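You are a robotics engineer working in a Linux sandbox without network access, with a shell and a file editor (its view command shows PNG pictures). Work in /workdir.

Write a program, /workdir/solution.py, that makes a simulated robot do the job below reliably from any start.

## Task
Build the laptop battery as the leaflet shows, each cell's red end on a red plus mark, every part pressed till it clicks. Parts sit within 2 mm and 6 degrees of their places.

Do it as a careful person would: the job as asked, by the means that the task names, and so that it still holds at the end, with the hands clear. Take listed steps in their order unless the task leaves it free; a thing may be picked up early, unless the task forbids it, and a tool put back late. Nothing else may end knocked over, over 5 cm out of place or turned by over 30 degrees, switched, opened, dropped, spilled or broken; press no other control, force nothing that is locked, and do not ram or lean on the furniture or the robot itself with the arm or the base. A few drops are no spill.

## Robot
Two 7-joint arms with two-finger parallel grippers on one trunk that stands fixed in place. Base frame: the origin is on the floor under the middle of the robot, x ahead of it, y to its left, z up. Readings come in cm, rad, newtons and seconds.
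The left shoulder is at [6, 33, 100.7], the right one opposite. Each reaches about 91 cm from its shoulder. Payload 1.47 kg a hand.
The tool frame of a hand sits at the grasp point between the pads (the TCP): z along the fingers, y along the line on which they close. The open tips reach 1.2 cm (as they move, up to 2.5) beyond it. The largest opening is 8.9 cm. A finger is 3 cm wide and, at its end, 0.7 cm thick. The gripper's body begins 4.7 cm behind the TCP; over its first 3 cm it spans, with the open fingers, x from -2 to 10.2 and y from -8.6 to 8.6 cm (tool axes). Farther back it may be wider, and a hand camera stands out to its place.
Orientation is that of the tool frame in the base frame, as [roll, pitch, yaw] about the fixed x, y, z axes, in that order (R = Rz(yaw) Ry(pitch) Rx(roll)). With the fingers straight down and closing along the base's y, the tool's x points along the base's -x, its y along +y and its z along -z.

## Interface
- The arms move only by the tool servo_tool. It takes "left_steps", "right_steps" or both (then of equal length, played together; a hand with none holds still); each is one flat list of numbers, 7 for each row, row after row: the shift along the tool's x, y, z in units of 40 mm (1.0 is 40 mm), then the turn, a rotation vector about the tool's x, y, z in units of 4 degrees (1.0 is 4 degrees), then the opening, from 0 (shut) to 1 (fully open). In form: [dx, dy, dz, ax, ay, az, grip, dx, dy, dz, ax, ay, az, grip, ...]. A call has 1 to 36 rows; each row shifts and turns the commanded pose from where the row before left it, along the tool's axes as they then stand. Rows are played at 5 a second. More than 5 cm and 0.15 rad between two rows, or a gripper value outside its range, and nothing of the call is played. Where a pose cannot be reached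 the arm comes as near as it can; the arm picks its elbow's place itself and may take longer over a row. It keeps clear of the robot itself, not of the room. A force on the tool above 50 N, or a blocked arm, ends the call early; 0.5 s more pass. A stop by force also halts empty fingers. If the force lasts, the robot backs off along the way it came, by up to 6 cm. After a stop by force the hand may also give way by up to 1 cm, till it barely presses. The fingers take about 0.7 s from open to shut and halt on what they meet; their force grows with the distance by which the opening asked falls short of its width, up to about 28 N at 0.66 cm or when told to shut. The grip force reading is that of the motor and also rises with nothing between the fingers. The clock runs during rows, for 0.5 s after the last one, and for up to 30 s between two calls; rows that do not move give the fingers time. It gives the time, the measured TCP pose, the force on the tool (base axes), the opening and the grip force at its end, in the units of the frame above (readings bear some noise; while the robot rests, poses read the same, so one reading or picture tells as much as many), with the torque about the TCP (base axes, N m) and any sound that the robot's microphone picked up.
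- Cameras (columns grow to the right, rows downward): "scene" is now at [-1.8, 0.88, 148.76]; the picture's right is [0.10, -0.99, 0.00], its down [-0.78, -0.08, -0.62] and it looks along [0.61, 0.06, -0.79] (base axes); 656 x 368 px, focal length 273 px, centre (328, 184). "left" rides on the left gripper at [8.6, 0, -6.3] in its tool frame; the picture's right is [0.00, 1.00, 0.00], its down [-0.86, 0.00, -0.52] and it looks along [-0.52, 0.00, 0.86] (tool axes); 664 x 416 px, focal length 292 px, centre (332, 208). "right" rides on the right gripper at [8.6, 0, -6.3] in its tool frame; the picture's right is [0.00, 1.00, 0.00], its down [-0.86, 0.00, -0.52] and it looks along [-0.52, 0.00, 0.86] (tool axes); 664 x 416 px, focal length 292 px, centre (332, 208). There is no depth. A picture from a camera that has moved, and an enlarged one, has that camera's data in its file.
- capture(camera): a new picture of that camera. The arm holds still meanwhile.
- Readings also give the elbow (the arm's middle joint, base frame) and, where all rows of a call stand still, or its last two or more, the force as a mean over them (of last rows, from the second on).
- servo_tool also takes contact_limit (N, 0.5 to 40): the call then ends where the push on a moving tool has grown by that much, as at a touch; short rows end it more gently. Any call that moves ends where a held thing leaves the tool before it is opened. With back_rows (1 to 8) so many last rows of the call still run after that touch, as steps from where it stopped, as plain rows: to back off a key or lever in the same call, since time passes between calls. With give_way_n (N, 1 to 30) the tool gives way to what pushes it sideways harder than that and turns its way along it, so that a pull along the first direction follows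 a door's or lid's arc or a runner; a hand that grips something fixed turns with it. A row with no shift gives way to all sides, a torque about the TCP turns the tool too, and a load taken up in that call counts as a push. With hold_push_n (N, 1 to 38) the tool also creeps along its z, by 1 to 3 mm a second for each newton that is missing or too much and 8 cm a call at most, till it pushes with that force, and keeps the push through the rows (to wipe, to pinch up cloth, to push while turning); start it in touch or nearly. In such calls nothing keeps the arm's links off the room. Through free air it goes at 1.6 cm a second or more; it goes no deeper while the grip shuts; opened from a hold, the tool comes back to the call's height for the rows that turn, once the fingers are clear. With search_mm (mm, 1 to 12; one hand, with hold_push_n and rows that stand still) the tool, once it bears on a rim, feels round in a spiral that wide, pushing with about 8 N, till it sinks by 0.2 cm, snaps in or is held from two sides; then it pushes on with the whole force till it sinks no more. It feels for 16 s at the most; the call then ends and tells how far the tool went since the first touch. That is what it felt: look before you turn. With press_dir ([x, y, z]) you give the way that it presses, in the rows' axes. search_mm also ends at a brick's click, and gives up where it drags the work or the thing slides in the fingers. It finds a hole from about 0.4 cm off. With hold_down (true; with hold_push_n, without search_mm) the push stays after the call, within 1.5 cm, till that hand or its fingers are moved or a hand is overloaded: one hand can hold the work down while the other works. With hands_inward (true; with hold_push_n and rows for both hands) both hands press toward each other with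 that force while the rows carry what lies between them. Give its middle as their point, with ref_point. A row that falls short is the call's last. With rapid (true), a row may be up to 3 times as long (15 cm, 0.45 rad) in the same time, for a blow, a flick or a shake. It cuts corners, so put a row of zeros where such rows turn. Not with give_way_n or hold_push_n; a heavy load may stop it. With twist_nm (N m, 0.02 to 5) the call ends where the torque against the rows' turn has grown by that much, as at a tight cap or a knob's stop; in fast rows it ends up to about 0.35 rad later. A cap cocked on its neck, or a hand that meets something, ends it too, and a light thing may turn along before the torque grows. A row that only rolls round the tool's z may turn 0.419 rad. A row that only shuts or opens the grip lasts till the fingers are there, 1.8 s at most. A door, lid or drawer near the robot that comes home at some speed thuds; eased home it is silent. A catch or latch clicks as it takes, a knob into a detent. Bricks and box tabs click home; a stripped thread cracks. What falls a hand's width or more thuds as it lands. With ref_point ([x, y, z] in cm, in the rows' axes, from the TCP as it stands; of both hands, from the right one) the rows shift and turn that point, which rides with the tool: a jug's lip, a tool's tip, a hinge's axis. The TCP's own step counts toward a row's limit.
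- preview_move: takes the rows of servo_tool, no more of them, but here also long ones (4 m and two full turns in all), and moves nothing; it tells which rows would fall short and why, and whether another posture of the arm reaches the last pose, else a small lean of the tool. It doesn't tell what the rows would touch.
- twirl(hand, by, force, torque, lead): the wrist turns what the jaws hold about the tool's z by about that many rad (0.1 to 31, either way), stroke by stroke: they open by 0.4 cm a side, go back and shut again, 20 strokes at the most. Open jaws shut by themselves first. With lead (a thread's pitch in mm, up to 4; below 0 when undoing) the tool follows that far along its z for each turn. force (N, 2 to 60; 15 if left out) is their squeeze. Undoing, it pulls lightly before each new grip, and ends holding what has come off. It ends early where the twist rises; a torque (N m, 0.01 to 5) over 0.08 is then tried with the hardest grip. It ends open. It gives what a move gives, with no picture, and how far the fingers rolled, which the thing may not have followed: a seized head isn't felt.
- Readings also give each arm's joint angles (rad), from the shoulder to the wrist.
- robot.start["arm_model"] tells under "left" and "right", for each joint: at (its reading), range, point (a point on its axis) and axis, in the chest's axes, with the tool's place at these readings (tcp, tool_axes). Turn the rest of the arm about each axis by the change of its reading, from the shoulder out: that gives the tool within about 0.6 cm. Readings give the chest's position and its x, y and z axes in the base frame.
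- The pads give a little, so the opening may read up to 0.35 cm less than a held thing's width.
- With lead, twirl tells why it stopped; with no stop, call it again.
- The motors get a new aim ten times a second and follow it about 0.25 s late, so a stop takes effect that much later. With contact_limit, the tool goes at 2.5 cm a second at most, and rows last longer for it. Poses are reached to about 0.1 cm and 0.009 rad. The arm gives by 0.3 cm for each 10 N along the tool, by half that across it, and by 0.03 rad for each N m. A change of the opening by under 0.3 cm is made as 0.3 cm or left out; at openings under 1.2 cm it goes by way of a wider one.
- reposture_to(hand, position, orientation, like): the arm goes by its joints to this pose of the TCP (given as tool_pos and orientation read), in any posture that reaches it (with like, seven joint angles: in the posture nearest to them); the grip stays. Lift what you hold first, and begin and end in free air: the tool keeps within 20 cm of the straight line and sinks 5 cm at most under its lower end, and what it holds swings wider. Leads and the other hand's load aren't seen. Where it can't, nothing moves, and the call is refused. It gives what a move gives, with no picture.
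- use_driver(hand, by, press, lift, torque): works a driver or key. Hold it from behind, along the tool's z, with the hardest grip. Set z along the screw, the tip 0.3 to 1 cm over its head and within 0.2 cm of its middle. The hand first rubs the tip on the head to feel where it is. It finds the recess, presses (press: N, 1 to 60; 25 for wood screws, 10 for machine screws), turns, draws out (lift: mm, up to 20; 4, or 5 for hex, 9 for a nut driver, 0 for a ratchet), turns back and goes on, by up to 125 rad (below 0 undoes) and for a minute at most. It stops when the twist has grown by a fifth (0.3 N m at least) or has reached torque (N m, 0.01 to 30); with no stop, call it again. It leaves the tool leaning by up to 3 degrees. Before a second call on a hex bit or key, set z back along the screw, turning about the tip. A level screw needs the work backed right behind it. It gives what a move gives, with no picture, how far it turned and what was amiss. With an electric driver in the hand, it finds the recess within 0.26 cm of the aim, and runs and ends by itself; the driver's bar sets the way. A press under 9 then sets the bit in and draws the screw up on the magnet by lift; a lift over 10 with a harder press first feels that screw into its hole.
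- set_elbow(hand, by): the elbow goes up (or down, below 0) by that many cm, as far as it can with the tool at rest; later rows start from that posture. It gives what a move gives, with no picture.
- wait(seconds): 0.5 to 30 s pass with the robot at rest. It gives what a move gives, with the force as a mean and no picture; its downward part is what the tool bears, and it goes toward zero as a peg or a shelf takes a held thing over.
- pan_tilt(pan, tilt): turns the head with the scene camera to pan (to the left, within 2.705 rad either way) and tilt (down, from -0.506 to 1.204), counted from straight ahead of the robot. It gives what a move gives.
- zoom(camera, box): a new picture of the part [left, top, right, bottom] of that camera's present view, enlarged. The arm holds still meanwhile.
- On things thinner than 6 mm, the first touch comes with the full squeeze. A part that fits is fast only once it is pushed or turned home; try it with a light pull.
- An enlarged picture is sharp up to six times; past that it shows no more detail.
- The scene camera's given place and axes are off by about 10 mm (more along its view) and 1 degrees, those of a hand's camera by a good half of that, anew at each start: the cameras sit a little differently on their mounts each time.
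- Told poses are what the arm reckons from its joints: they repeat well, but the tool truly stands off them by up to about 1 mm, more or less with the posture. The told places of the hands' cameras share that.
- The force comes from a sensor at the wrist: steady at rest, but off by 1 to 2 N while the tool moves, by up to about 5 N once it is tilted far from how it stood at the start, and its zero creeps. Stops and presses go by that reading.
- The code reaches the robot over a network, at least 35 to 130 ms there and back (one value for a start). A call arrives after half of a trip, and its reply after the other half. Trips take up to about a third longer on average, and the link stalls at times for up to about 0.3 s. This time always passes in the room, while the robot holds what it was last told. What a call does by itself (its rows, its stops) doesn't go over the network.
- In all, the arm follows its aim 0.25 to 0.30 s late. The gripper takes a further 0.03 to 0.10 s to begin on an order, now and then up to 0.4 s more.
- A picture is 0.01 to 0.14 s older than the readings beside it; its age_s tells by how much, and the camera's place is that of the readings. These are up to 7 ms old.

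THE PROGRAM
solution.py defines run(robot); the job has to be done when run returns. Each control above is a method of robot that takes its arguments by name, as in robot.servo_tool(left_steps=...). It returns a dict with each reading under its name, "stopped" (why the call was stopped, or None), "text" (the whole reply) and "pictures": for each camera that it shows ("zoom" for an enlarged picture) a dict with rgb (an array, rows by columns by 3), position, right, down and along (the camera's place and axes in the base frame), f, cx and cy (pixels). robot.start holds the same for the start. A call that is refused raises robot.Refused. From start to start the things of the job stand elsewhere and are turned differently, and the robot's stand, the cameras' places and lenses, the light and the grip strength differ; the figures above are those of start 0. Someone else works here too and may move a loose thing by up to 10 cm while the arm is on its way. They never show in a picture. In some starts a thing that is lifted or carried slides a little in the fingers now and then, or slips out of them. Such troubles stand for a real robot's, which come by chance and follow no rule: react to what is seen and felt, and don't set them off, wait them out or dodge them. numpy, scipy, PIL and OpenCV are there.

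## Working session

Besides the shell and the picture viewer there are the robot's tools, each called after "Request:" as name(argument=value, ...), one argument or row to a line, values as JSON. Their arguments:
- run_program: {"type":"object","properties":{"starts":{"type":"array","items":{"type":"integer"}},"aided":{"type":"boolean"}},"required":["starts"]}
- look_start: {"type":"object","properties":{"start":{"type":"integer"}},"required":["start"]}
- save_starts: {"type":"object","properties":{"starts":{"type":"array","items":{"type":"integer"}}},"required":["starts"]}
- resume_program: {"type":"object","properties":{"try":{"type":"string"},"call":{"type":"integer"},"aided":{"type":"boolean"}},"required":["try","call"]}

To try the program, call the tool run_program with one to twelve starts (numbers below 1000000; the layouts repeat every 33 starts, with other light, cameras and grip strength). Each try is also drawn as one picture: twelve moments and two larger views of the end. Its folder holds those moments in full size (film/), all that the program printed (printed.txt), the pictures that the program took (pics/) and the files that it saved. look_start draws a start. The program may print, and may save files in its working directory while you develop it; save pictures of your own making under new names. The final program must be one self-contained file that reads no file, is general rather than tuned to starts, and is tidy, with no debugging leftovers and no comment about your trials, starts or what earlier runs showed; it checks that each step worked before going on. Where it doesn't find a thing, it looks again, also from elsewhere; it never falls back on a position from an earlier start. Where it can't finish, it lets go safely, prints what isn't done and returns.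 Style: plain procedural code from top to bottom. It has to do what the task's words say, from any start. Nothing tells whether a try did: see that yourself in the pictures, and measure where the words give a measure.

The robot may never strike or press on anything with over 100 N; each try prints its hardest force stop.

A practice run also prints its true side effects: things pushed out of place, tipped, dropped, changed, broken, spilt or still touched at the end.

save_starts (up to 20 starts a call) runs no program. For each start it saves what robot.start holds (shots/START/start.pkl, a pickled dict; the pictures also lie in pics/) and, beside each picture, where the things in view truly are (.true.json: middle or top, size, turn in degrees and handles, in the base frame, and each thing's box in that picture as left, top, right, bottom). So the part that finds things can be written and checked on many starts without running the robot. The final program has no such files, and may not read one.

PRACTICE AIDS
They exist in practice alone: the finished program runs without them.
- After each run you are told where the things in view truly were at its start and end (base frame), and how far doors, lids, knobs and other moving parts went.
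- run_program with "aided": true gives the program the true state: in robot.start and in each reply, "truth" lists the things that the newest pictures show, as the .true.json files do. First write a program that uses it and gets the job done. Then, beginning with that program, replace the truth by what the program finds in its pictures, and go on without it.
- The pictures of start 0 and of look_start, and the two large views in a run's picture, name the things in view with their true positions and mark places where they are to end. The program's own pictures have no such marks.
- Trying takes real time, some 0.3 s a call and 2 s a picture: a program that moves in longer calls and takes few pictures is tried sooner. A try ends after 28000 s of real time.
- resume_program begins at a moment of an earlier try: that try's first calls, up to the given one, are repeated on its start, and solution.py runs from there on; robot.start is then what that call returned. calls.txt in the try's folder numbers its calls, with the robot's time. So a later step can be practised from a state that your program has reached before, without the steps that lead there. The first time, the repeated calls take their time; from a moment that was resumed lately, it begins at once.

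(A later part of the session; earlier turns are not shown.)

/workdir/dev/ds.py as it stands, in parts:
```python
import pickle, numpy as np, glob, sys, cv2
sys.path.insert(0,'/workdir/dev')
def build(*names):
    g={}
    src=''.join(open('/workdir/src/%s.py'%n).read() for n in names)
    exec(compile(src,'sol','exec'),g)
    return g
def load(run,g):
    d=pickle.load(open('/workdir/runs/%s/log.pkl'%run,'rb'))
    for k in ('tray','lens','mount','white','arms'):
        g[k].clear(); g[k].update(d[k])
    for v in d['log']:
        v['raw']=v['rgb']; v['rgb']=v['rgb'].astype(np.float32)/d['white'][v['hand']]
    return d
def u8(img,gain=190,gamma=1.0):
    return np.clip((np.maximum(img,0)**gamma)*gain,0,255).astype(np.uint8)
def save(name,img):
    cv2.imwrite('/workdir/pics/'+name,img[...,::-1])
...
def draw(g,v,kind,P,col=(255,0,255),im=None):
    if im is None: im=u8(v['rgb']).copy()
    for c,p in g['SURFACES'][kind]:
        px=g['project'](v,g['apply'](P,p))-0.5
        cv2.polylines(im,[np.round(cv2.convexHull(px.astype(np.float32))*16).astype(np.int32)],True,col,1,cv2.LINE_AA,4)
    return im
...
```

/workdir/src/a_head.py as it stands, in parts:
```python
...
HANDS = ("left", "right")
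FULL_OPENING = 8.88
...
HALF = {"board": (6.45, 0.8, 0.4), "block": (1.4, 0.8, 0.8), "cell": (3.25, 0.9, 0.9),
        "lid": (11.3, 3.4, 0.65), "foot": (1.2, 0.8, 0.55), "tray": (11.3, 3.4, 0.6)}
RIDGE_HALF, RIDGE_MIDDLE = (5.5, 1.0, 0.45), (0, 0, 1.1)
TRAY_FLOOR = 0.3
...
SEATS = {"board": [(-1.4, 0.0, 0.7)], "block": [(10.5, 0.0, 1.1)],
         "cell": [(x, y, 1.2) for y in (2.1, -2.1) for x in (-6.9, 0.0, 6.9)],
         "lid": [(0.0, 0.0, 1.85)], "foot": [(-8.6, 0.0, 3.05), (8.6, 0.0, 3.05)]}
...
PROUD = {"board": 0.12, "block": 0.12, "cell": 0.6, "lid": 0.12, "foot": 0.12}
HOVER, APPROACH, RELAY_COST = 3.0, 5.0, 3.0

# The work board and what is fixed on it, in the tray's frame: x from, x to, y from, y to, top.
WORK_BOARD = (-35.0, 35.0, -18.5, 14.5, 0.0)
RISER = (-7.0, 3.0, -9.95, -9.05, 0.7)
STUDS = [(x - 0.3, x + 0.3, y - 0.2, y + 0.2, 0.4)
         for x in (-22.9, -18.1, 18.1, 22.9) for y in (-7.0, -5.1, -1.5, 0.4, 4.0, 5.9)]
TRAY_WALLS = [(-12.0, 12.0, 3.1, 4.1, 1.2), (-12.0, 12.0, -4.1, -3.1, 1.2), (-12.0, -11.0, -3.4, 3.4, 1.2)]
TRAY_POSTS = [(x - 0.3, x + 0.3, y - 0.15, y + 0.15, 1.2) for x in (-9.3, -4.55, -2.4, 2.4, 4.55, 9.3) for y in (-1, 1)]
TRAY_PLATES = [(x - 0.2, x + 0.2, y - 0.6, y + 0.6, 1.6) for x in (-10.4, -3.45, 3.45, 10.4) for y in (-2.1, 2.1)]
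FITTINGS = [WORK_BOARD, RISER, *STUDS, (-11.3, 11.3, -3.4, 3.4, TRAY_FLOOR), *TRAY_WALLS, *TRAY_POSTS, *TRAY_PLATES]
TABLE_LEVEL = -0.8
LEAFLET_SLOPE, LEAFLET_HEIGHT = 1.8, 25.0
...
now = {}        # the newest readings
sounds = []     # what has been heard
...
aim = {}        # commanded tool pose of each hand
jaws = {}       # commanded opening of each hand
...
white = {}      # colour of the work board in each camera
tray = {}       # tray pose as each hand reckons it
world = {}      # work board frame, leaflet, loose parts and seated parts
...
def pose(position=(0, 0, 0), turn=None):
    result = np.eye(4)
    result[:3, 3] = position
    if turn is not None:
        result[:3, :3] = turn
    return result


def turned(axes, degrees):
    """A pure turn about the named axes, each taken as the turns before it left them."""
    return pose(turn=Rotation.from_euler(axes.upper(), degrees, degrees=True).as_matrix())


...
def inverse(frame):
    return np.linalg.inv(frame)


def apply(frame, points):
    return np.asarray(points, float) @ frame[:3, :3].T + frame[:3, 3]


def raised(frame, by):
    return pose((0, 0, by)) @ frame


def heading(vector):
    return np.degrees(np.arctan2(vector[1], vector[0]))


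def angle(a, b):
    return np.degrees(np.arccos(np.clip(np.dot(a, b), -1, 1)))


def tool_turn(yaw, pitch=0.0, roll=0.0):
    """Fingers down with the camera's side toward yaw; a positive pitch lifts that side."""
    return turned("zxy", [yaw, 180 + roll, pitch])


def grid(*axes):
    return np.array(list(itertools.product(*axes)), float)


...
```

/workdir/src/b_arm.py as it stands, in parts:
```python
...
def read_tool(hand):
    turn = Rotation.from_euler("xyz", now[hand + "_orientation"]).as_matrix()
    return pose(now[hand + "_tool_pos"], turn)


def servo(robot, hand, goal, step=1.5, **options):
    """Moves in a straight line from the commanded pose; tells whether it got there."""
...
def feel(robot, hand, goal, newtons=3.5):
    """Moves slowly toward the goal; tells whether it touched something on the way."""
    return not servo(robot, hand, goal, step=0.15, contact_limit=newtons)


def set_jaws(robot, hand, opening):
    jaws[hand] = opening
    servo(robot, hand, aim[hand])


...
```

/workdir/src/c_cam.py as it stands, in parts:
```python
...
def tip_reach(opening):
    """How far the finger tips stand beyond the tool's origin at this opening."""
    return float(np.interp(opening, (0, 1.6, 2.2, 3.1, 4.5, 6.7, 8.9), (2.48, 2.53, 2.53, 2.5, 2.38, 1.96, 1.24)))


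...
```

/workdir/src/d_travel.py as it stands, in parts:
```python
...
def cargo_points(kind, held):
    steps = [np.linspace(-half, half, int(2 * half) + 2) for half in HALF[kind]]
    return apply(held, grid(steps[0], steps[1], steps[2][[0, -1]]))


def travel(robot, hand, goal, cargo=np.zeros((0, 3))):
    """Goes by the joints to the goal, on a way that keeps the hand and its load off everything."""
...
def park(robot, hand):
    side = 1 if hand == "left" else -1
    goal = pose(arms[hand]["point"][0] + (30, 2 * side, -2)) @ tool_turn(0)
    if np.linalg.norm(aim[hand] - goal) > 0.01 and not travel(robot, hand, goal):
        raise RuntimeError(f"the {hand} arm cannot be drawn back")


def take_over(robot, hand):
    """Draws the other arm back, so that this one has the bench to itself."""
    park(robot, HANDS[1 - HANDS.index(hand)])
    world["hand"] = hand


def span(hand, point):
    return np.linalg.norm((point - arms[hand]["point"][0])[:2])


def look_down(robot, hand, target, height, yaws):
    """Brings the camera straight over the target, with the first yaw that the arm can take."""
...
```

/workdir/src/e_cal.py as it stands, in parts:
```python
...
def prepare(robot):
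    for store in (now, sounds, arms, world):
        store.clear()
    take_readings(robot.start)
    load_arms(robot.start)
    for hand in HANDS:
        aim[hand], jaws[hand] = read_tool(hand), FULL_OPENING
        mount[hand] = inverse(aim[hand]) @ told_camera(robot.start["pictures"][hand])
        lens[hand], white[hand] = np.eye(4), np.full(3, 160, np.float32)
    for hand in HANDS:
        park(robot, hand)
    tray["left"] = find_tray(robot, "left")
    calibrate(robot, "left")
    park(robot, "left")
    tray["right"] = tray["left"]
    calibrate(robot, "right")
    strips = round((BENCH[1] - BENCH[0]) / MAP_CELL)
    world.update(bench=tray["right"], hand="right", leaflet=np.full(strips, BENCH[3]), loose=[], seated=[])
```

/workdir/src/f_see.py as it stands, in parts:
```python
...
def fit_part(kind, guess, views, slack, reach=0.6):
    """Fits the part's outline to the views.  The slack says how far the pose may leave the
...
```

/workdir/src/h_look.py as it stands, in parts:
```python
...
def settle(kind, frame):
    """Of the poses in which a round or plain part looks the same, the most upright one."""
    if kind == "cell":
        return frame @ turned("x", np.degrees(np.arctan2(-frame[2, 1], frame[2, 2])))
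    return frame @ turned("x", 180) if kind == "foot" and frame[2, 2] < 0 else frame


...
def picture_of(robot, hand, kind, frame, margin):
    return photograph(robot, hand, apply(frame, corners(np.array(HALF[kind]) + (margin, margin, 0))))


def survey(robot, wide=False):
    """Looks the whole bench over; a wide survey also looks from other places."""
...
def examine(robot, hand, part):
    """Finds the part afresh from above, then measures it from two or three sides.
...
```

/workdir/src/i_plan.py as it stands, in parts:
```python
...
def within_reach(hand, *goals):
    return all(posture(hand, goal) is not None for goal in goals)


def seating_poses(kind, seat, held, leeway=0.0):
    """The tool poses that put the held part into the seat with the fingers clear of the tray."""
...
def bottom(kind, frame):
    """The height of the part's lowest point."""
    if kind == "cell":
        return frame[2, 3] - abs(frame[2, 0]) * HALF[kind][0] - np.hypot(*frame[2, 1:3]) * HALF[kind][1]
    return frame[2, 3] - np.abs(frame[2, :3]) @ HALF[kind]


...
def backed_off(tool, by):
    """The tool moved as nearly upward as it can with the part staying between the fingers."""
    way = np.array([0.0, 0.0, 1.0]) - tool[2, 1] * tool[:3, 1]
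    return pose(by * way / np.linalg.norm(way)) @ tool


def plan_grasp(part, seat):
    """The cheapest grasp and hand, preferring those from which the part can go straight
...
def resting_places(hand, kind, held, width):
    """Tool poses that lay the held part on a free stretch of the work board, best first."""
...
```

```bash
cd /workdir; python3 - <<'EOF'
s=open('src/a_head.py').read()
a=s.index('TRAY_WALLS ='); b=s.index('TRAY_POSTS =')
s=s[:a]+'''TRAY_WALLS = [(-11.3, 11.3, 3.1, 3.4, 1.2), (-11.3, 11.3, -3.4, -3.1, 1.2), (-11.3, -11.0, -3.4, 3.4, 1.2)]
TRAY_HOLDERS = [(x - 1.2, x + 1.2, y - 1.0, y + 1.0, 1.0) for x in (-10.8, 10.8) for y in (-3.1, 3.1)]
'''+s[b:]
s=s.replace("FITTINGS = [WORK_BOARD, RISER, *STUDS, (-11.3, 11.3, -3.4, 3.4, TRAY_FLOOR), *TRAY_WALLS, *TRAY_POSTS, *TRAY_PLATES]",
"FITTINGS = [WORK_BOARD, RISER, *STUDS, (-11.3, 11.3, -3.4, 3.4, TRAY_FLOOR),\n            *TRAY_WALLS, *TRAY_HOLDERS, *TRAY_POSTS, *TRAY_PLATES]")
s=s.replace("HOVER, APPROACH, RELAY_COST = 3.0, 5.0, 3.0","HOVER, APPROACH, RELAY_COST = 3.0, 5.0, 3.0\nHARDEST_PRESS = 36.0")
open('src/a_head.py','w').write(s)
s=open('src/e_cal.py').read()
s=s.replace('loose=[], seated=[])','loose=[], seated=[], missed=[])')
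open('src/e_cal.py','w').write(s)
s=open('src/i_plan.py').read()
s=s.replace('''        for hand in HANDS:
            own = cost + 0.2 * (hand != world["hand"])
''','''        cost += 2 * sum(np.linalg.norm((tool - missed) * (3, 3, 3, 1)) < 0.9 for missed in world["missed"])
        for hand in HANDS:
            own = cost + 0.2 * (hand != world["hand"])
''')
open('src/i_plan.py','w').write(s)
EOF
cat > src/j_act.py <<'EOF'
# ---------------------------------------------------------------- handling a part

def slack_about(frame, direction):
    """Slack for a part that can only shift across the direction and turn about it."""
    axis = np.arange(3) == np.abs(direction @ frame[:3, :3]).argmax()
    return np.r_[np.where(axis, 0.03, 1.0), np.where(axis, 15.0, 0.7)]


def holding(hand, width):
    return abs(now[hand + "_opening"] - width) < 0.45


def let_go(robot, hand, opening, rise):
    """Eases off any push, opens the fingers and lifts them clear."""
    servo(robot, hand, pose((0, 0, max(read_tool(hand)[2, 3] - aim[hand][2, 3], 0))) @ aim[hand])
    set_jaws(robot, hand, min(opening, FULL_OPENING))
    servo(robot, hand, backed_off(aim[hand], rise), step=0.8)


def pick(robot, hand, part, tool, opening, width, level):
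    """Takes the part and lifts its underside to the level; tells whether it is in the hand."""
    kind = part["kind"]
    take_over(robot, hand)
    set_jaws(robot, hand, opening)
    if not travel(robot, hand, backed_off(tool, APPROACH)):
        world["missed"].append(tool)
        return False
    view = picture_of(robot, hand, kind, part["pose"], 1.5)
    frame, share = fit_part(kind, part["pose"], [view], slack_about(part["pose"], np.array([0, 0, 1.0])))
    if share < 0.45 or np.linalg.norm(frame[:3, 3] - part["pose"][:3, 3]) > 0.6:
        return False
    tool = frame @ inverse(part["pose"]) @ tool
    servo(robot, hand, backed_off(tool, APPROACH - 1))
    servo(robot, hand, tool, step=0.3, contact_limit=5)
    if np.linalg.norm(read_tool(hand)[:3, 3] - tool[:3, 3]) < 0.3:
        set_jaws(robot, hand, 0.0)
    if jaws[hand] > 0 or not holding(hand, width):
        world["missed"].append(tool)
        let_go(robot, hand, opening, APPROACH)
        return False
    world["loose"] = [other for other in world["loose"] if other is not part]
    servo(robot, hand, raised(aim[hand], max(level - bottom(kind, frame), 2.0)), step=0.6)
    return True


def measure_held(robot, hand, kind, held, width):
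    """The part's pose in the tool's frame as a picture shows it, or None if it is gone."""
    if not holding(hand, width):
        return None
    view = picture_of(robot, hand, kind, aim[hand] @ held, 1.2)
    slack = slack_about(held, np.array([0, 1.0, 0]))
    middle = pose((0, 0, tip_reach(width) - 0.3))
    fits = [fit_part(kind, view["tool"] @ middle @ pose((x, 0, z)) @ turned("y", pitch) @ inverse(middle) @ held, [view], slack)
            for x, z, pitch in [(0, 0, 0), *grid((-0.6, 0.6), (0, 0.5), (-10, 10))]]
    frame, share = max(fits, key=lambda fit: fit[1] + 0.03 * (fit is fits[0]))
    return inverse(view["tool"]) @ frame if share > 0.35 and holding(hand, width) else None


def set_down(robot, hand, kind, held, width):
    """Lays the held part on a free spot, or where the hand is if no such spot can be reached."""
    cargo = cargo_points(kind, held)
    for tool in itertools.islice(resting_places(hand, kind, held, width), 12):
        if travel(robot, hand, raised(tool, HOVER + 0.5), cargo):
            break
    if holding(hand, width):
        height = bottom(kind, aim[hand] @ held) - world["bench"][2, 3]
        servo(robot, hand, raised(aim[hand], -height - 1.2), step=0.2, contact_limit=3.5)
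        world["loose"].append({"kind": kind, "pose": settle(kind, read_tool(hand) @ held)})
    let_go(robot, hand, width + 1.2, APPROACH)


def force_on(hand):
    return np.array(now[hand + "_contact_force"])


def press(robot, hand, at_rest):
    """Pushes down from a touch, yielding sideways, until the part clicks; tells whether it did."""
    heard = len(sounds)
    for _ in range(30):
        push = force_on(hand) - at_rest
        if any("snap" in sound or "click" in sound for sound in sounds[heard:]):
            return True
        if push[2] > HARDEST_PRESS:
            break
        servo(robot, hand, pose((*np.clip(0.012 * push[:2], -0.06, 0.06), -0.12)) @ aim[hand])
    return False


def press_with_tips(robot, hand, kind, seat):
    """Presses the part home with the shut fingers; tells whether it clicked."""
    top = RIDGE_MIDDLE[2] + RIDGE_HALF[2] if kind == "lid" else HALF[kind][2]
    goals = [tray[hand] @ pose(seat) @ pose((0, 0, top + tip_reach(0))) @ tool_turn(yaw) for yaw in (0, 180)]
    goals.sort(key=lambda goal: -goal[:3, 0] @ aim[hand][:3, 0])
    set_jaws(robot, hand, 0.0)
    for goal in goals:
        if within_reach(hand, goal) and go_over(robot, hand, raised(goal, 2.5)):
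            at_rest = force_on(hand)
            servo(robot, hand, raised(goal, PROUD[kind] + 0.7))
            heard = len(sounds)
            clicked = feel(robot, hand, raised(goal, -0.5)) and (len(sounds) > heard or press(robot, hand, at_rest))
            servo(robot, hand, raised(goal, HOVER), step=0.8)
            return clicked
    return False


def go_over(robot, hand, goal, cargo=np.zeros((0, 3))):
    """Makes a small correction in a straight line and a long move by the joints."""
    if np.linalg.norm(goal[:3, 3] - aim[hand][:3, 3]) < 2.5 and np.linalg.norm(goal[:3, :3] - aim[hand][:3, :3]) < 0.4:
        return servo(robot, hand, goal)
    return travel(robot, hand, goal, cargo)


def insert(robot, hand, kind, seat, held, width):
    """Brings the held part into its seat and presses it home.  Gives "clicked", "silent",
    "set down" where it has to be taken again, or "lost"."""
    target = tray[hand] @ pose(seat)
    measured = False
    for _ in range(7):
        goals = [goal for goal in seating_poses(kind, target, held, 0.25) if within_reach(hand, goal)]
        goals.sort(key=lambda goal: -goal[:3, 0] @ aim[hand][:3, 0])
        goal = next((goal for goal in goals if go_over(robot, hand, raised(goal, HOVER), cargo_points(kind, held))), None)
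        if not holding(hand, width):
            return "lost"
        if goal is None:
            break
        if not measured:
            seen = measure_held(robot, hand, kind, held, width)
            if seen is None:
                break
            held, measured = seen, True
            continue
        at_rest = force_on(hand)
        servo(robot, hand, raised(goal, PROUD[kind] + 1.5))
        touched = feel(robot, hand, raised(goal, -0.5))
        if not holding(hand, width):
            return "lost"
        if touched and read_tool(hand)[2, 3] - goal[2, 3] < PROUD[kind] + 0.35:
            clicked = kind != "cell" and press(robot, hand, at_rest)
            let_go(robot, hand, width + 0.6, HOVER)
            return "clicked" if clicked or press_with_tips(robot, hand, kind, seat) else "silent"
        servo(robot, hand, raised(goal, HOVER))
        measured = False
    if not holding(hand, width):
        return "lost"
    set_down(robot, hand, kind, held, width)
    return "set down"


# ---------------------------------------------------------------- the steps of the leaflet

def misfit(kind, frame, target):
    """How far the part lies from its seat, as a share of 2 mm and 6 degrees."""
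    local = inverse(target) @ frame
    turn = abs(heading(local[:3, 0]))
    return max(np.linalg.norm(local[:2, 3]) / 0.2, (min(turn, 180 - turn) if kind == "foot" else turn) / 6)


def sits_in_seat(robot, hand, kind, seat):
    """Looks from above whether the part lies in its seat."""
    target = tray[hand] @ pose(seat)
    set_jaws(robot, hand, FULL_OPENING)
    if not look_down(robot, hand, target[:3, 3], 22, (0, 30, -30, 180)):
        return False
    view = picture_of(robot, hand, kind, target, 2.5)
    frame, share = fit_part(kind, target, [view], slack_about(target, np.array([0, 0, 1.0])), 0.4)
    return share > 0.4 and misfit(kind, frame, target) < 1.5


def choose_part(kind, seat, spurned):
    """The loose part of this kind to take next, and the hand to look at it with."""
    place = apply(world["bench"], seat)

    def effort(choice):
        part, hand = choice
        middle = part["pose"][:3, 3]
        on_tray = np.all(np.abs(apply(inverse(world["bench"]), middle)[:2]) < np.array(HALF["tray"][:2]) + 0.5)
        return (span(hand, middle) + 10 * (max(span(hand, middle), span(hand, place)) > 71)
                + 0.1 * span(hand, place) - 40 * on_tray + 30 * sum(np.linalg.norm(middle - spot) < 2 for spot in spurned))

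    return min(((part, hand) for part in world["loose"] if part["kind"] == kind for hand in HANDS),
               key=effort, default=(None, None))


def install(robot, kind, seat):
    """Puts one part of this kind into the seat; tells whether it clicked home there."""
    spurned, surveys = [], 0
    for _ in range(12):
        part, hand = choose_part(kind, seat, spurned)
        found = part and examine(robot, hand, part)
        if not found:
            spurned += [part["pose"][:3, 3]] if part else []
            survey(robot, wide=surveys % 2 == 1)
            surveys += 1
            continue
        target = tray[hand] @ pose(seat)
        if misfit(kind, found["pose"], target) < 1.5 and angle(found["pose"][:3, 2], target[:3, 2]) < 12:
            world["loose"] = [other for other in world["loose"] if other is not found]
            outcome = "clicked" if press_with_tips(robot, hand, kind, seat) else "silent"
        else:
            plan = plan_grasp(found, seat)
            if plan is None:
                spurned.append(found["pose"][:3, 3])
                continue
            hand, tool, opening, width, held = plan
            if not pick(robot, hand, found, tool, opening, width, bottom(kind, target) + HOVER):
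                continue
            outcome = insert(robot, hand, kind, seat, held, width)
        if outcome == "clicked" and sits_in_seat(robot, hand, kind, seat):
            world["seated"].append({"kind": kind, "pose": world["bench"] @ pose(seat)})
            return True
        if outcome != "set down":
            survey(robot)
    return False


def run(robot):
    steps = [(kind, seat) for kind in SEATS for seat in SEATS[kind]]
    try:
        prepare(robot)
        survey(robot)
        while steps and install(robot, *steps[0]):
            steps.pop(0)
        for hand in HANDS:
            park(robot, hand)
    except (RuntimeError, robot.Refused) as trouble:
        print("Stopped:", trouble)
    print("Not done: " + ", ".join(kind for kind, _ in steps) if steps else "The battery is built.")
EOF
cat > src/z_dev.py <<'EOF'


import pickle, time, traceback
_run = run
def run(robot):
    G = globals(); views = []; R2 = lambda v, n=2: np.round(np.asarray(v, float), n).tolist()
    t0 = time.time()
    def say(*a): print('[%4.0f]' % now.get('clock', 0), *a)
    def wrap(name, after):
        f = G[name]
        def w(*a, **k):
            r = f(*a, **k); after(r, *a, **k); return r
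        G[name] = w
    def tr(kind, frame):
        c = apply(frame, (0, 0, .45 * (kind == 'lid')))
        T = [t for t in now.get('truth') or [] if t['name'].split()[-1] == kind and 'work' not in t['name']]
        if not T: return ''
        t = min(T, key=lambda t: np.linalg.norm(t['centre'] - c))
        return 'ERR %s yaw %.0f tilt %s/%.0f' % (R2(c - t['centre']), (heading(frame[:3, 0]) - t['yaw'] + 90) % 180 - 90, t['tilt'], angle(frame[:3, 2], (0, 0, 1)))
    last = {}
    def ph(v, robot, hand, points=None):
        if 'bench' in world:
            v['n'] = len(views)
            views.append({**v, 'rgb': cv2.imencode('.png', np.round(v['rgb'] * white[hand]).astype(np.uint8))[1], 'free': None, 'opening': now[hand + '_opening'], 'truth': now.get('truth'), 'by': traceback.extract_stack()[-3].name + '/' + traceback.extract_stack()[-4].name, 'clock': now['clock']})
    wrap('photograph', ph)
    def fp(r, kind, guess, vs, slack, reach=0.6):
        last['fit'] = r; last.setdefault('all', []).append(r[1])
        if 'n' in vs[-1] and r[1] > views[vs[-1]['n']].get('share', -1): views[vs[-1]['n']].update(kind=kind, guess=guess, fit=r[0], share=r[1])
    wrap('fit_part', fp)
    wrap('prepare', lambda r, robot: say('prepared', {h: R2(tray[h][:3, 3]) for h in HANDS}))
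    wrap('survey', lambda r, robot, wide=False: say('SURVEY', wide, ''.join(p['kind'][:2] + ' ' for p in world['loose'])))
    wrap('examine', lambda r, robot, hand, part: say('examine', hand, part['kind'], R2(part['pose'][:3, 3], 1), 'v%d' % len(views), 'FAILED' if r is None else tr(r['kind'], r['pose']), 'sh %.2f' % last['fit'][1]))
    wrap('plan_grasp', lambda r, part, seat: say(' plan', 'NO PLAN' if r is None else '%s w%.1f gap%.1f lean%.0f roll%.0f tip%s' % (r[0], r[3], (r[2] - r[3]) / 2, angle(-r[1][:3, 2], (0, 0, 1)), np.degrees(np.arcsin(r[1][2, 1])), R2(apply(inverse(r[4]), (0, 0, tip_reach(r[3])))))))
    wrap('pick', lambda r, robot, hand, part, *a: say(' pick', 'ok' if r else 'FAILED', 'sh %.2f' % last['fit'][1], 'shift', R2(last['fit'][0][:3, 3] - part['pose'][:3, 3]), 'open', now[hand + '_opening'], now.get('stopped')))
    def mh(r, robot, hand, kind, held, width):
        if r is None: return say(' held NONE', now[hand + '_opening'], 'v%d' % (len(views) - 1), R2(last['all'][-9:]))
        d = inverse(held) @ r
        say(' held v%d' % (len(views) - 1), R2(d[:3, 3]), R2(Rotation.from_matrix(d[:3, :3]).as_rotvec(degrees=True), 1), 'sh %.2f' % max(last['all'][-9:]), tr(kind, views[-1]['tool'] @ r))
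    wrap('measure_held', mh)
    def fe(r, robot, hand, goal, newtons=3.5):
        if 'bench' in world: say('  feel', r, 'over seat %.2f' % (read_tool(hand)[2, 3] - goal[2, 3] - .5), R2(force_on(hand), 1), (now.get('stopped') or '')[:40])
    wrap('feel', fe)
    forces = []
    wrap('force_on', lambda r, hand: forces.append(r))
    wrap('press', lambda r, robot, hand, rest: say('  press', r, [R2(f - rest, 0) for f in forces[-3:]], sounds[-1:]))
    wrap('insert', lambda r, robot, hand, kind, seat, *a: say(' insert', r.upper() if r != 'clicked' else r))
    def si(r, robot, hand, kind, seat):
        d = inverse(tray[hand] @ pose(seat)) @ last['fit'][0]
        say(' check v%d' % (len(views) - 1), r, R2(d[:2, 3]), 'yaw %.1f sh %.2f' % (heading(d[:3, 0]), last['fit'][1]))
    wrap('sits_in_seat', si)
    def tk(r, reply):
        if reply.get('stopped') and 'touch' not in reply['stopped'] and 'contact' not in reply['stopped']: say('   STOPPED', reply['stopped'][:150])
        if reply.get('heard') and reply['heard'] != 'snap': say('   HEARD', reply['heard'])
    wrap('take_readings', tk)
    try:
        _run(robot)
    finally:
        print('real %.0f s' % (time.time() - t0))
        pickle.dump(dict(views=views, tray=tray, lens=lens, mount=mount, white=white, arms=arms, world=world), open('log.pkl', 'wb'))
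EOF
cat > mk.sh <<'EOF'
#!/bin/sh
cd /workdir/src
cat a_head.py b_arm.py c_cam.py d_travel.py e_cal.py f_see.py g_map.py h_look.py i_plan.py j_act.py $1 > ../solution.py
python3 -m py_compile ../solution.py && wc -l ../solution.py
EOF
chmod +x mk.sh; for f in src/f_see.py src/g_map.py; do printf '\n\n' >> $f; done; ./mk.sh z_dev.py
```

```text
1356 ../solution.py
```

Request:
run_program(
  starts=[0],
  aided=true,
)

```text
start 0: the program ran to its end; ended at 929 s after 628 calls; force stops 0; side effects: none; picture: runs/011_start0/film.png
truly, at the start (base frame, cm): control board middle [52.0, 4.0, 75.9], turned -90.0 degrees; yellow contact block middle [56.2, -26.8, 75.6], turned 136.0 degrees; battery cell middle [51.9, 22.2, 75.7], turned 70.0 degrees; battery cell middle [74.9, -20.5, 75.7], turned 92.0 degrees; battery cell middle [52.1, 32.3, 75.7], turned -114.0 degrees; battery cell middle [46.7, -19.8, 75.7], turned -59.0 degrees; battery cell middle [43.8, 15.2, 75.7], turned -130.0 degrees; battery cell middle [69.8, -22.6, 75.7], turned -72.0 degrees; battery lid middle [71.7, 2.0, 75.9], turned -90.0 degrees; grey battery foot middle [61.7, 23.3, 75.3], turned 30.0 degrees; grey battery foot middle [58.7, -16.6, 75.3], turned 72.0 degrees
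truly, at the end (base frame, cm): control board middle [46.6, 1.9, 75.2], turned 90.0 degrees; yellow contact block middle [56.2, -26.8, 75.6], turned 136.0 degrees; battery cell middle [51.9, 22.2, 75.7], turned 70.0 degrees; battery cell middle [74.9, -20.5, 75.7], turned 92.0 degrees; battery cell middle [52.1, 32.3, 75.7], turned -114.0 degrees; battery cell middle [46.7, -19.8, 75.7], turned -59.0 degrees; battery cell middle [43.8, 15.2, 75.7], turned -130.0 degrees; battery cell middle [69.8, -22.6, 75.7], turned -72.0 degrees; battery lid middle [71.7, 2.0, 75.9], turned -90.0 degrees; grey battery foot middle [61.7, 23.3, 75.3], turned 30.0 degrees; grey battery foot middle [58.7, -16.6, 75.3], turned 72.0 degrees
e commanded pose now lies on the row's line, as far along as th
[ 833]   feel True over seat 0.94 [-0.2, -0.5, 1.0] stopped in row 8 (left hand): the force 
[ 835]  held v90 [0.0, -0.0, 0.0] [0.0, 0.0, 0.0] sh 0.92 ERR [0.01, 0.01, -0.07] yaw -0 tilt 0/0
[ 840]    STOPPED stopped in row 8 (left hand): the force on the tool changed by as much as was asked; the commanded pose now lies on the row's line, as far along as th
[ 840]   feel True over seat 0.95 [-0.2, -0.4, 1.0] stopped in row 8 (left hand): the force 
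[ 842]  held v91 [0.0, -0.0, 0.0] [0.0, -0.0, 0.0] sh 0.92 ERR [0.05, 0.01, -0.1] yaw -0 tilt 0/0
[ 853]    STOPPED stopped in row 20 (left hand): the force on the tool changed by as much as was asked; the commanded pose now lies on the row's line, as far along as t
[ 856]  insert SET DOWN
[ 869] examine left board [46.6, 2.0, 75.1] v95 ERR [0.09, 0.0, -0.09] yaw 0 tilt 0/1 sh 0.76
[ 869]  plan left w1.6 gap0.6 lean1 roll1 tip[1.4, -0.0, -0.12]
[ 886]  pick ok sh 0.77 shift [-0.01, -0.02, -0.0] open 1.59 None
[ 891]  held v96 [-0.03, -0.0, 0.11] [0.0, -0.2, -0.1] sh 0.92 ERR [0.1, 0.01, -0.09] yaw 0 tilt 0/0
[ 895]    STOPPED stopped in row 7 (left hand): the force on the tool changed by as much as was asked; the commanded pose now lies on the row's line, as far along as th
[ 895]   feel True over seat 0.94 [0.0, -0.5, 0.6] stopped in row 7 (left hand): the force 
[ 898]  held v97 [0.02, -0.0, 0.03] [0.0, -0.1, 0.0] sh 0.89 ERR [0.07, -0.03, -0.02] yaw 0 tilt 0/0
[ 902]    STOPPED stopped in row 8 (left hand): the force on the tool changed by as much as was asked; the commanded pose now lies on the row's line, as far along as th
[ 902]   feel True over seat 0.87 [-0.5, -0.5, 0.7] stopped in row 8 (left hand): the force 
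[ 905]  held v98 [-0.03, -0.0, 0.06] [0.0, 0.1, 0.0] sh 0.90 ERR [0.01, -0.06, -0.05] yaw 0 tilt 0/0
[ 909]    STOPPED stopped in row 8 (left hand): the force on the tool changed by as much as was asked; the commanded pose now lies on the row's line, as far along as th
[ 909]   feel True over seat 0.94 [-0.2, -0.5, 0.9] stopped in row 8 (left hand): the force 
[ 912]  held v99 [-0.0, -0.0, -0.0] [0.0, 0.0, 0.0] sh 0.89 ERR [0.02, -0.0, -0.04] yaw 0 tilt 0/0
[ 921]    STOPPED stopped in row 20 (left hand): the force on the tool changed by as much as was asked; the commanded pose now lies on the row's line, as far along as t
[ 925]  insert SET DOWN
Not done: board, block, cell, cell, cell, cell, cell, cell, lid, foot, foot
real 1141 s
```

```bash
cd /workdir; wc -l src/*; head -c 2600 runs/011_start0/printed.txt | grep -v STOPPED; echo; for r in 003 004 005 006 007 008; do echo == $r; wc -l runs/${r}_start0/printed.txt; done; grep -n -i -B1 -A14 'board' runs/008_start0/printed.txt | cut -c1-170 | head -40
```

```text
  119 src/a_head.py
  116 src/b_arm.py
   86 src/c_cam.py
   53 src/collect.py
   89 src/d_travel.py
  143 src/e_cal.py
  130 src/f_see.py
  127 src/g_map.py
  106 src/h_look.py
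  154 src/i_plan.py
  227 src/j_act.py
   59 src/z_dev.py
 1409 total
[  84] prepared {'left': [61.64, 2.0, 74.69], 'right': [61.58, 1.97, 74.76]}
[ 105] SURVEY False ce ce ce bl fo li bo ce ce ce fo 
[ 114] examine left board [52.1, 3.9, 75.9] v7 ERR [0.07, -0.0, -0.12] yaw -0 tilt 0/0 sh 0.68
[ 114]  plan left w1.6 gap0.6 lean0 roll0 tip[1.4, -0.0, -0.12]
[ 127]  pick ok sh 0.77 shift [-0.0, 0.02, -0.0] open 1.59 None
[ 129]  held v8 [0.08, 0.0, 0.15] [0.1, -0.4, -0.1] sh 0.90 ERR [0.04, -0.07, -0.09] yaw -0 tilt 1/0
[ 134]   feel True over seat 0.94 [0.2, 0.0, 0.5] stopped in row 8 (left hand): the force 
[ 136]  held v9 [0.01, 0.0, 0.02] [0.0, -0.2, -0.0] sh 0.90 ERR [0.06, 0.0, -0.02] yaw -0 tilt 2/0
[ 141]   feel True over seat 0.98 [-0.2, 0.1, 0.6] stopped in row 7 (left hand): the force 
[ 143]  held v10 [-0.0, 0.0, -0.01] [0.1, 0.0, -0.0] sh 0.89 ERR [0.01, -0.08, -0.02] yaw -0 tilt 1/0
[ 147]   feel True over seat 0.94 [-0.3, -0.1, -0.1] stopped in row 7 (left hand): the force 
[ 150]  held v11 [-0.0, -0.0, 0.0] [0.1, -0.0, -0.0] sh 0.89 ERR [0.09, -0.04, -0.11] yaw -0 tilt 1/0
[ 164]  insert SET DOWN
[ 177] examine left board [47.6, 2.0, 75.2] v15 ERR [0.01, -0.03, -0.1] yaw -0 tilt 0/1 sh 0.77
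[ 177]  plan left w1.6 gap0.6 lean1 roll1 tip[1.4, -0.0, -0.12]
[ 193]  pick ok sh 0.77 shift [-0.01, 0.03, -0.0] open 1.59 None
[ 199]  held v16 [-0.04, -0.0, 0.11] [0.0, -0.4, -0.1] sh 0.91 ERR [0.09, -0.03, -0.07] yaw -0 tilt 1/0
[ 203]   feel True over seat 

== 003
24 runs/003_start0/printed.txt
== 004
32 runs/004_start0/printed.txt
== 005
86 runs/005_start0/printed.txt
== 006
12 runs/006_start0/printed.txt
== 007
66 runs/007_start0/printed.txt
== 008
74 runs/008_start0/printed.txt
```

```bash
cd /workdir; cat >> dev/ds.py <<'EOF'
ALL=('a_head','b_arm','c_cam','d_travel','e_cal','f_see','g_map','h_look','i_plan','j_act')
def loadrun(run,g):
    f=glob.glob('/workdir/runs/%s*/log.pkl'%run)[0]
    d=pickle.load(open(f,'rb'))
    for k in ('tray','lens','mount','white','arms','world'):
        g[k].clear(); g[k].update(d[k])
    return d
def view(d,g,n):
    v=dict(d['views'][n]); v['rgb']=cv2.imdecode(v['rgb'],1).astype(np.float32)/d['white'][v['hand']]
    v['free']=g['finger_mask'](v,v['opening']); return v
def sheet(ims,cols,name='m.png',scale=1):
    ims=[cv2.resize(i,(int(664*scale),int(416*scale)),interpolation=cv2.INTER_AREA) for i in ims]
    while len(ims)%cols: ims.append(ims[0]*0)
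    save(name,np.vstack([np.hstack(ims[i:i+cols]) for i in range(0,len(ims),cols)]))
EOF
cat > dev/show.py <<'EOF'
import sys; sys.path.insert(0,'/workdir/dev')
from ds import *
g=build(*ALL); d=loadrun(sys.argv[1],g); ims=[]
for n in map(int,sys.argv[4:]):
    v=view(d,g,n); im=u8(v['rgb'],200,0.8).copy()
    if 'fit' in v: draw(g,v,v['kind'],v['fit'],im=im)
    cv2.putText(im,'%d %s %s %.2f'%(n,v['by'],v.get('kind',''),v.get('share',0)),(4,20),0,0.65,(255,0,0),2)
    ims.append(im)
sheet(ims,int(sys.argv[2]),scale=float(sys.argv[3]))
EOF
python3 dev/show.py 011 2 1 5 6 7 8
```

```text
(no output)
```

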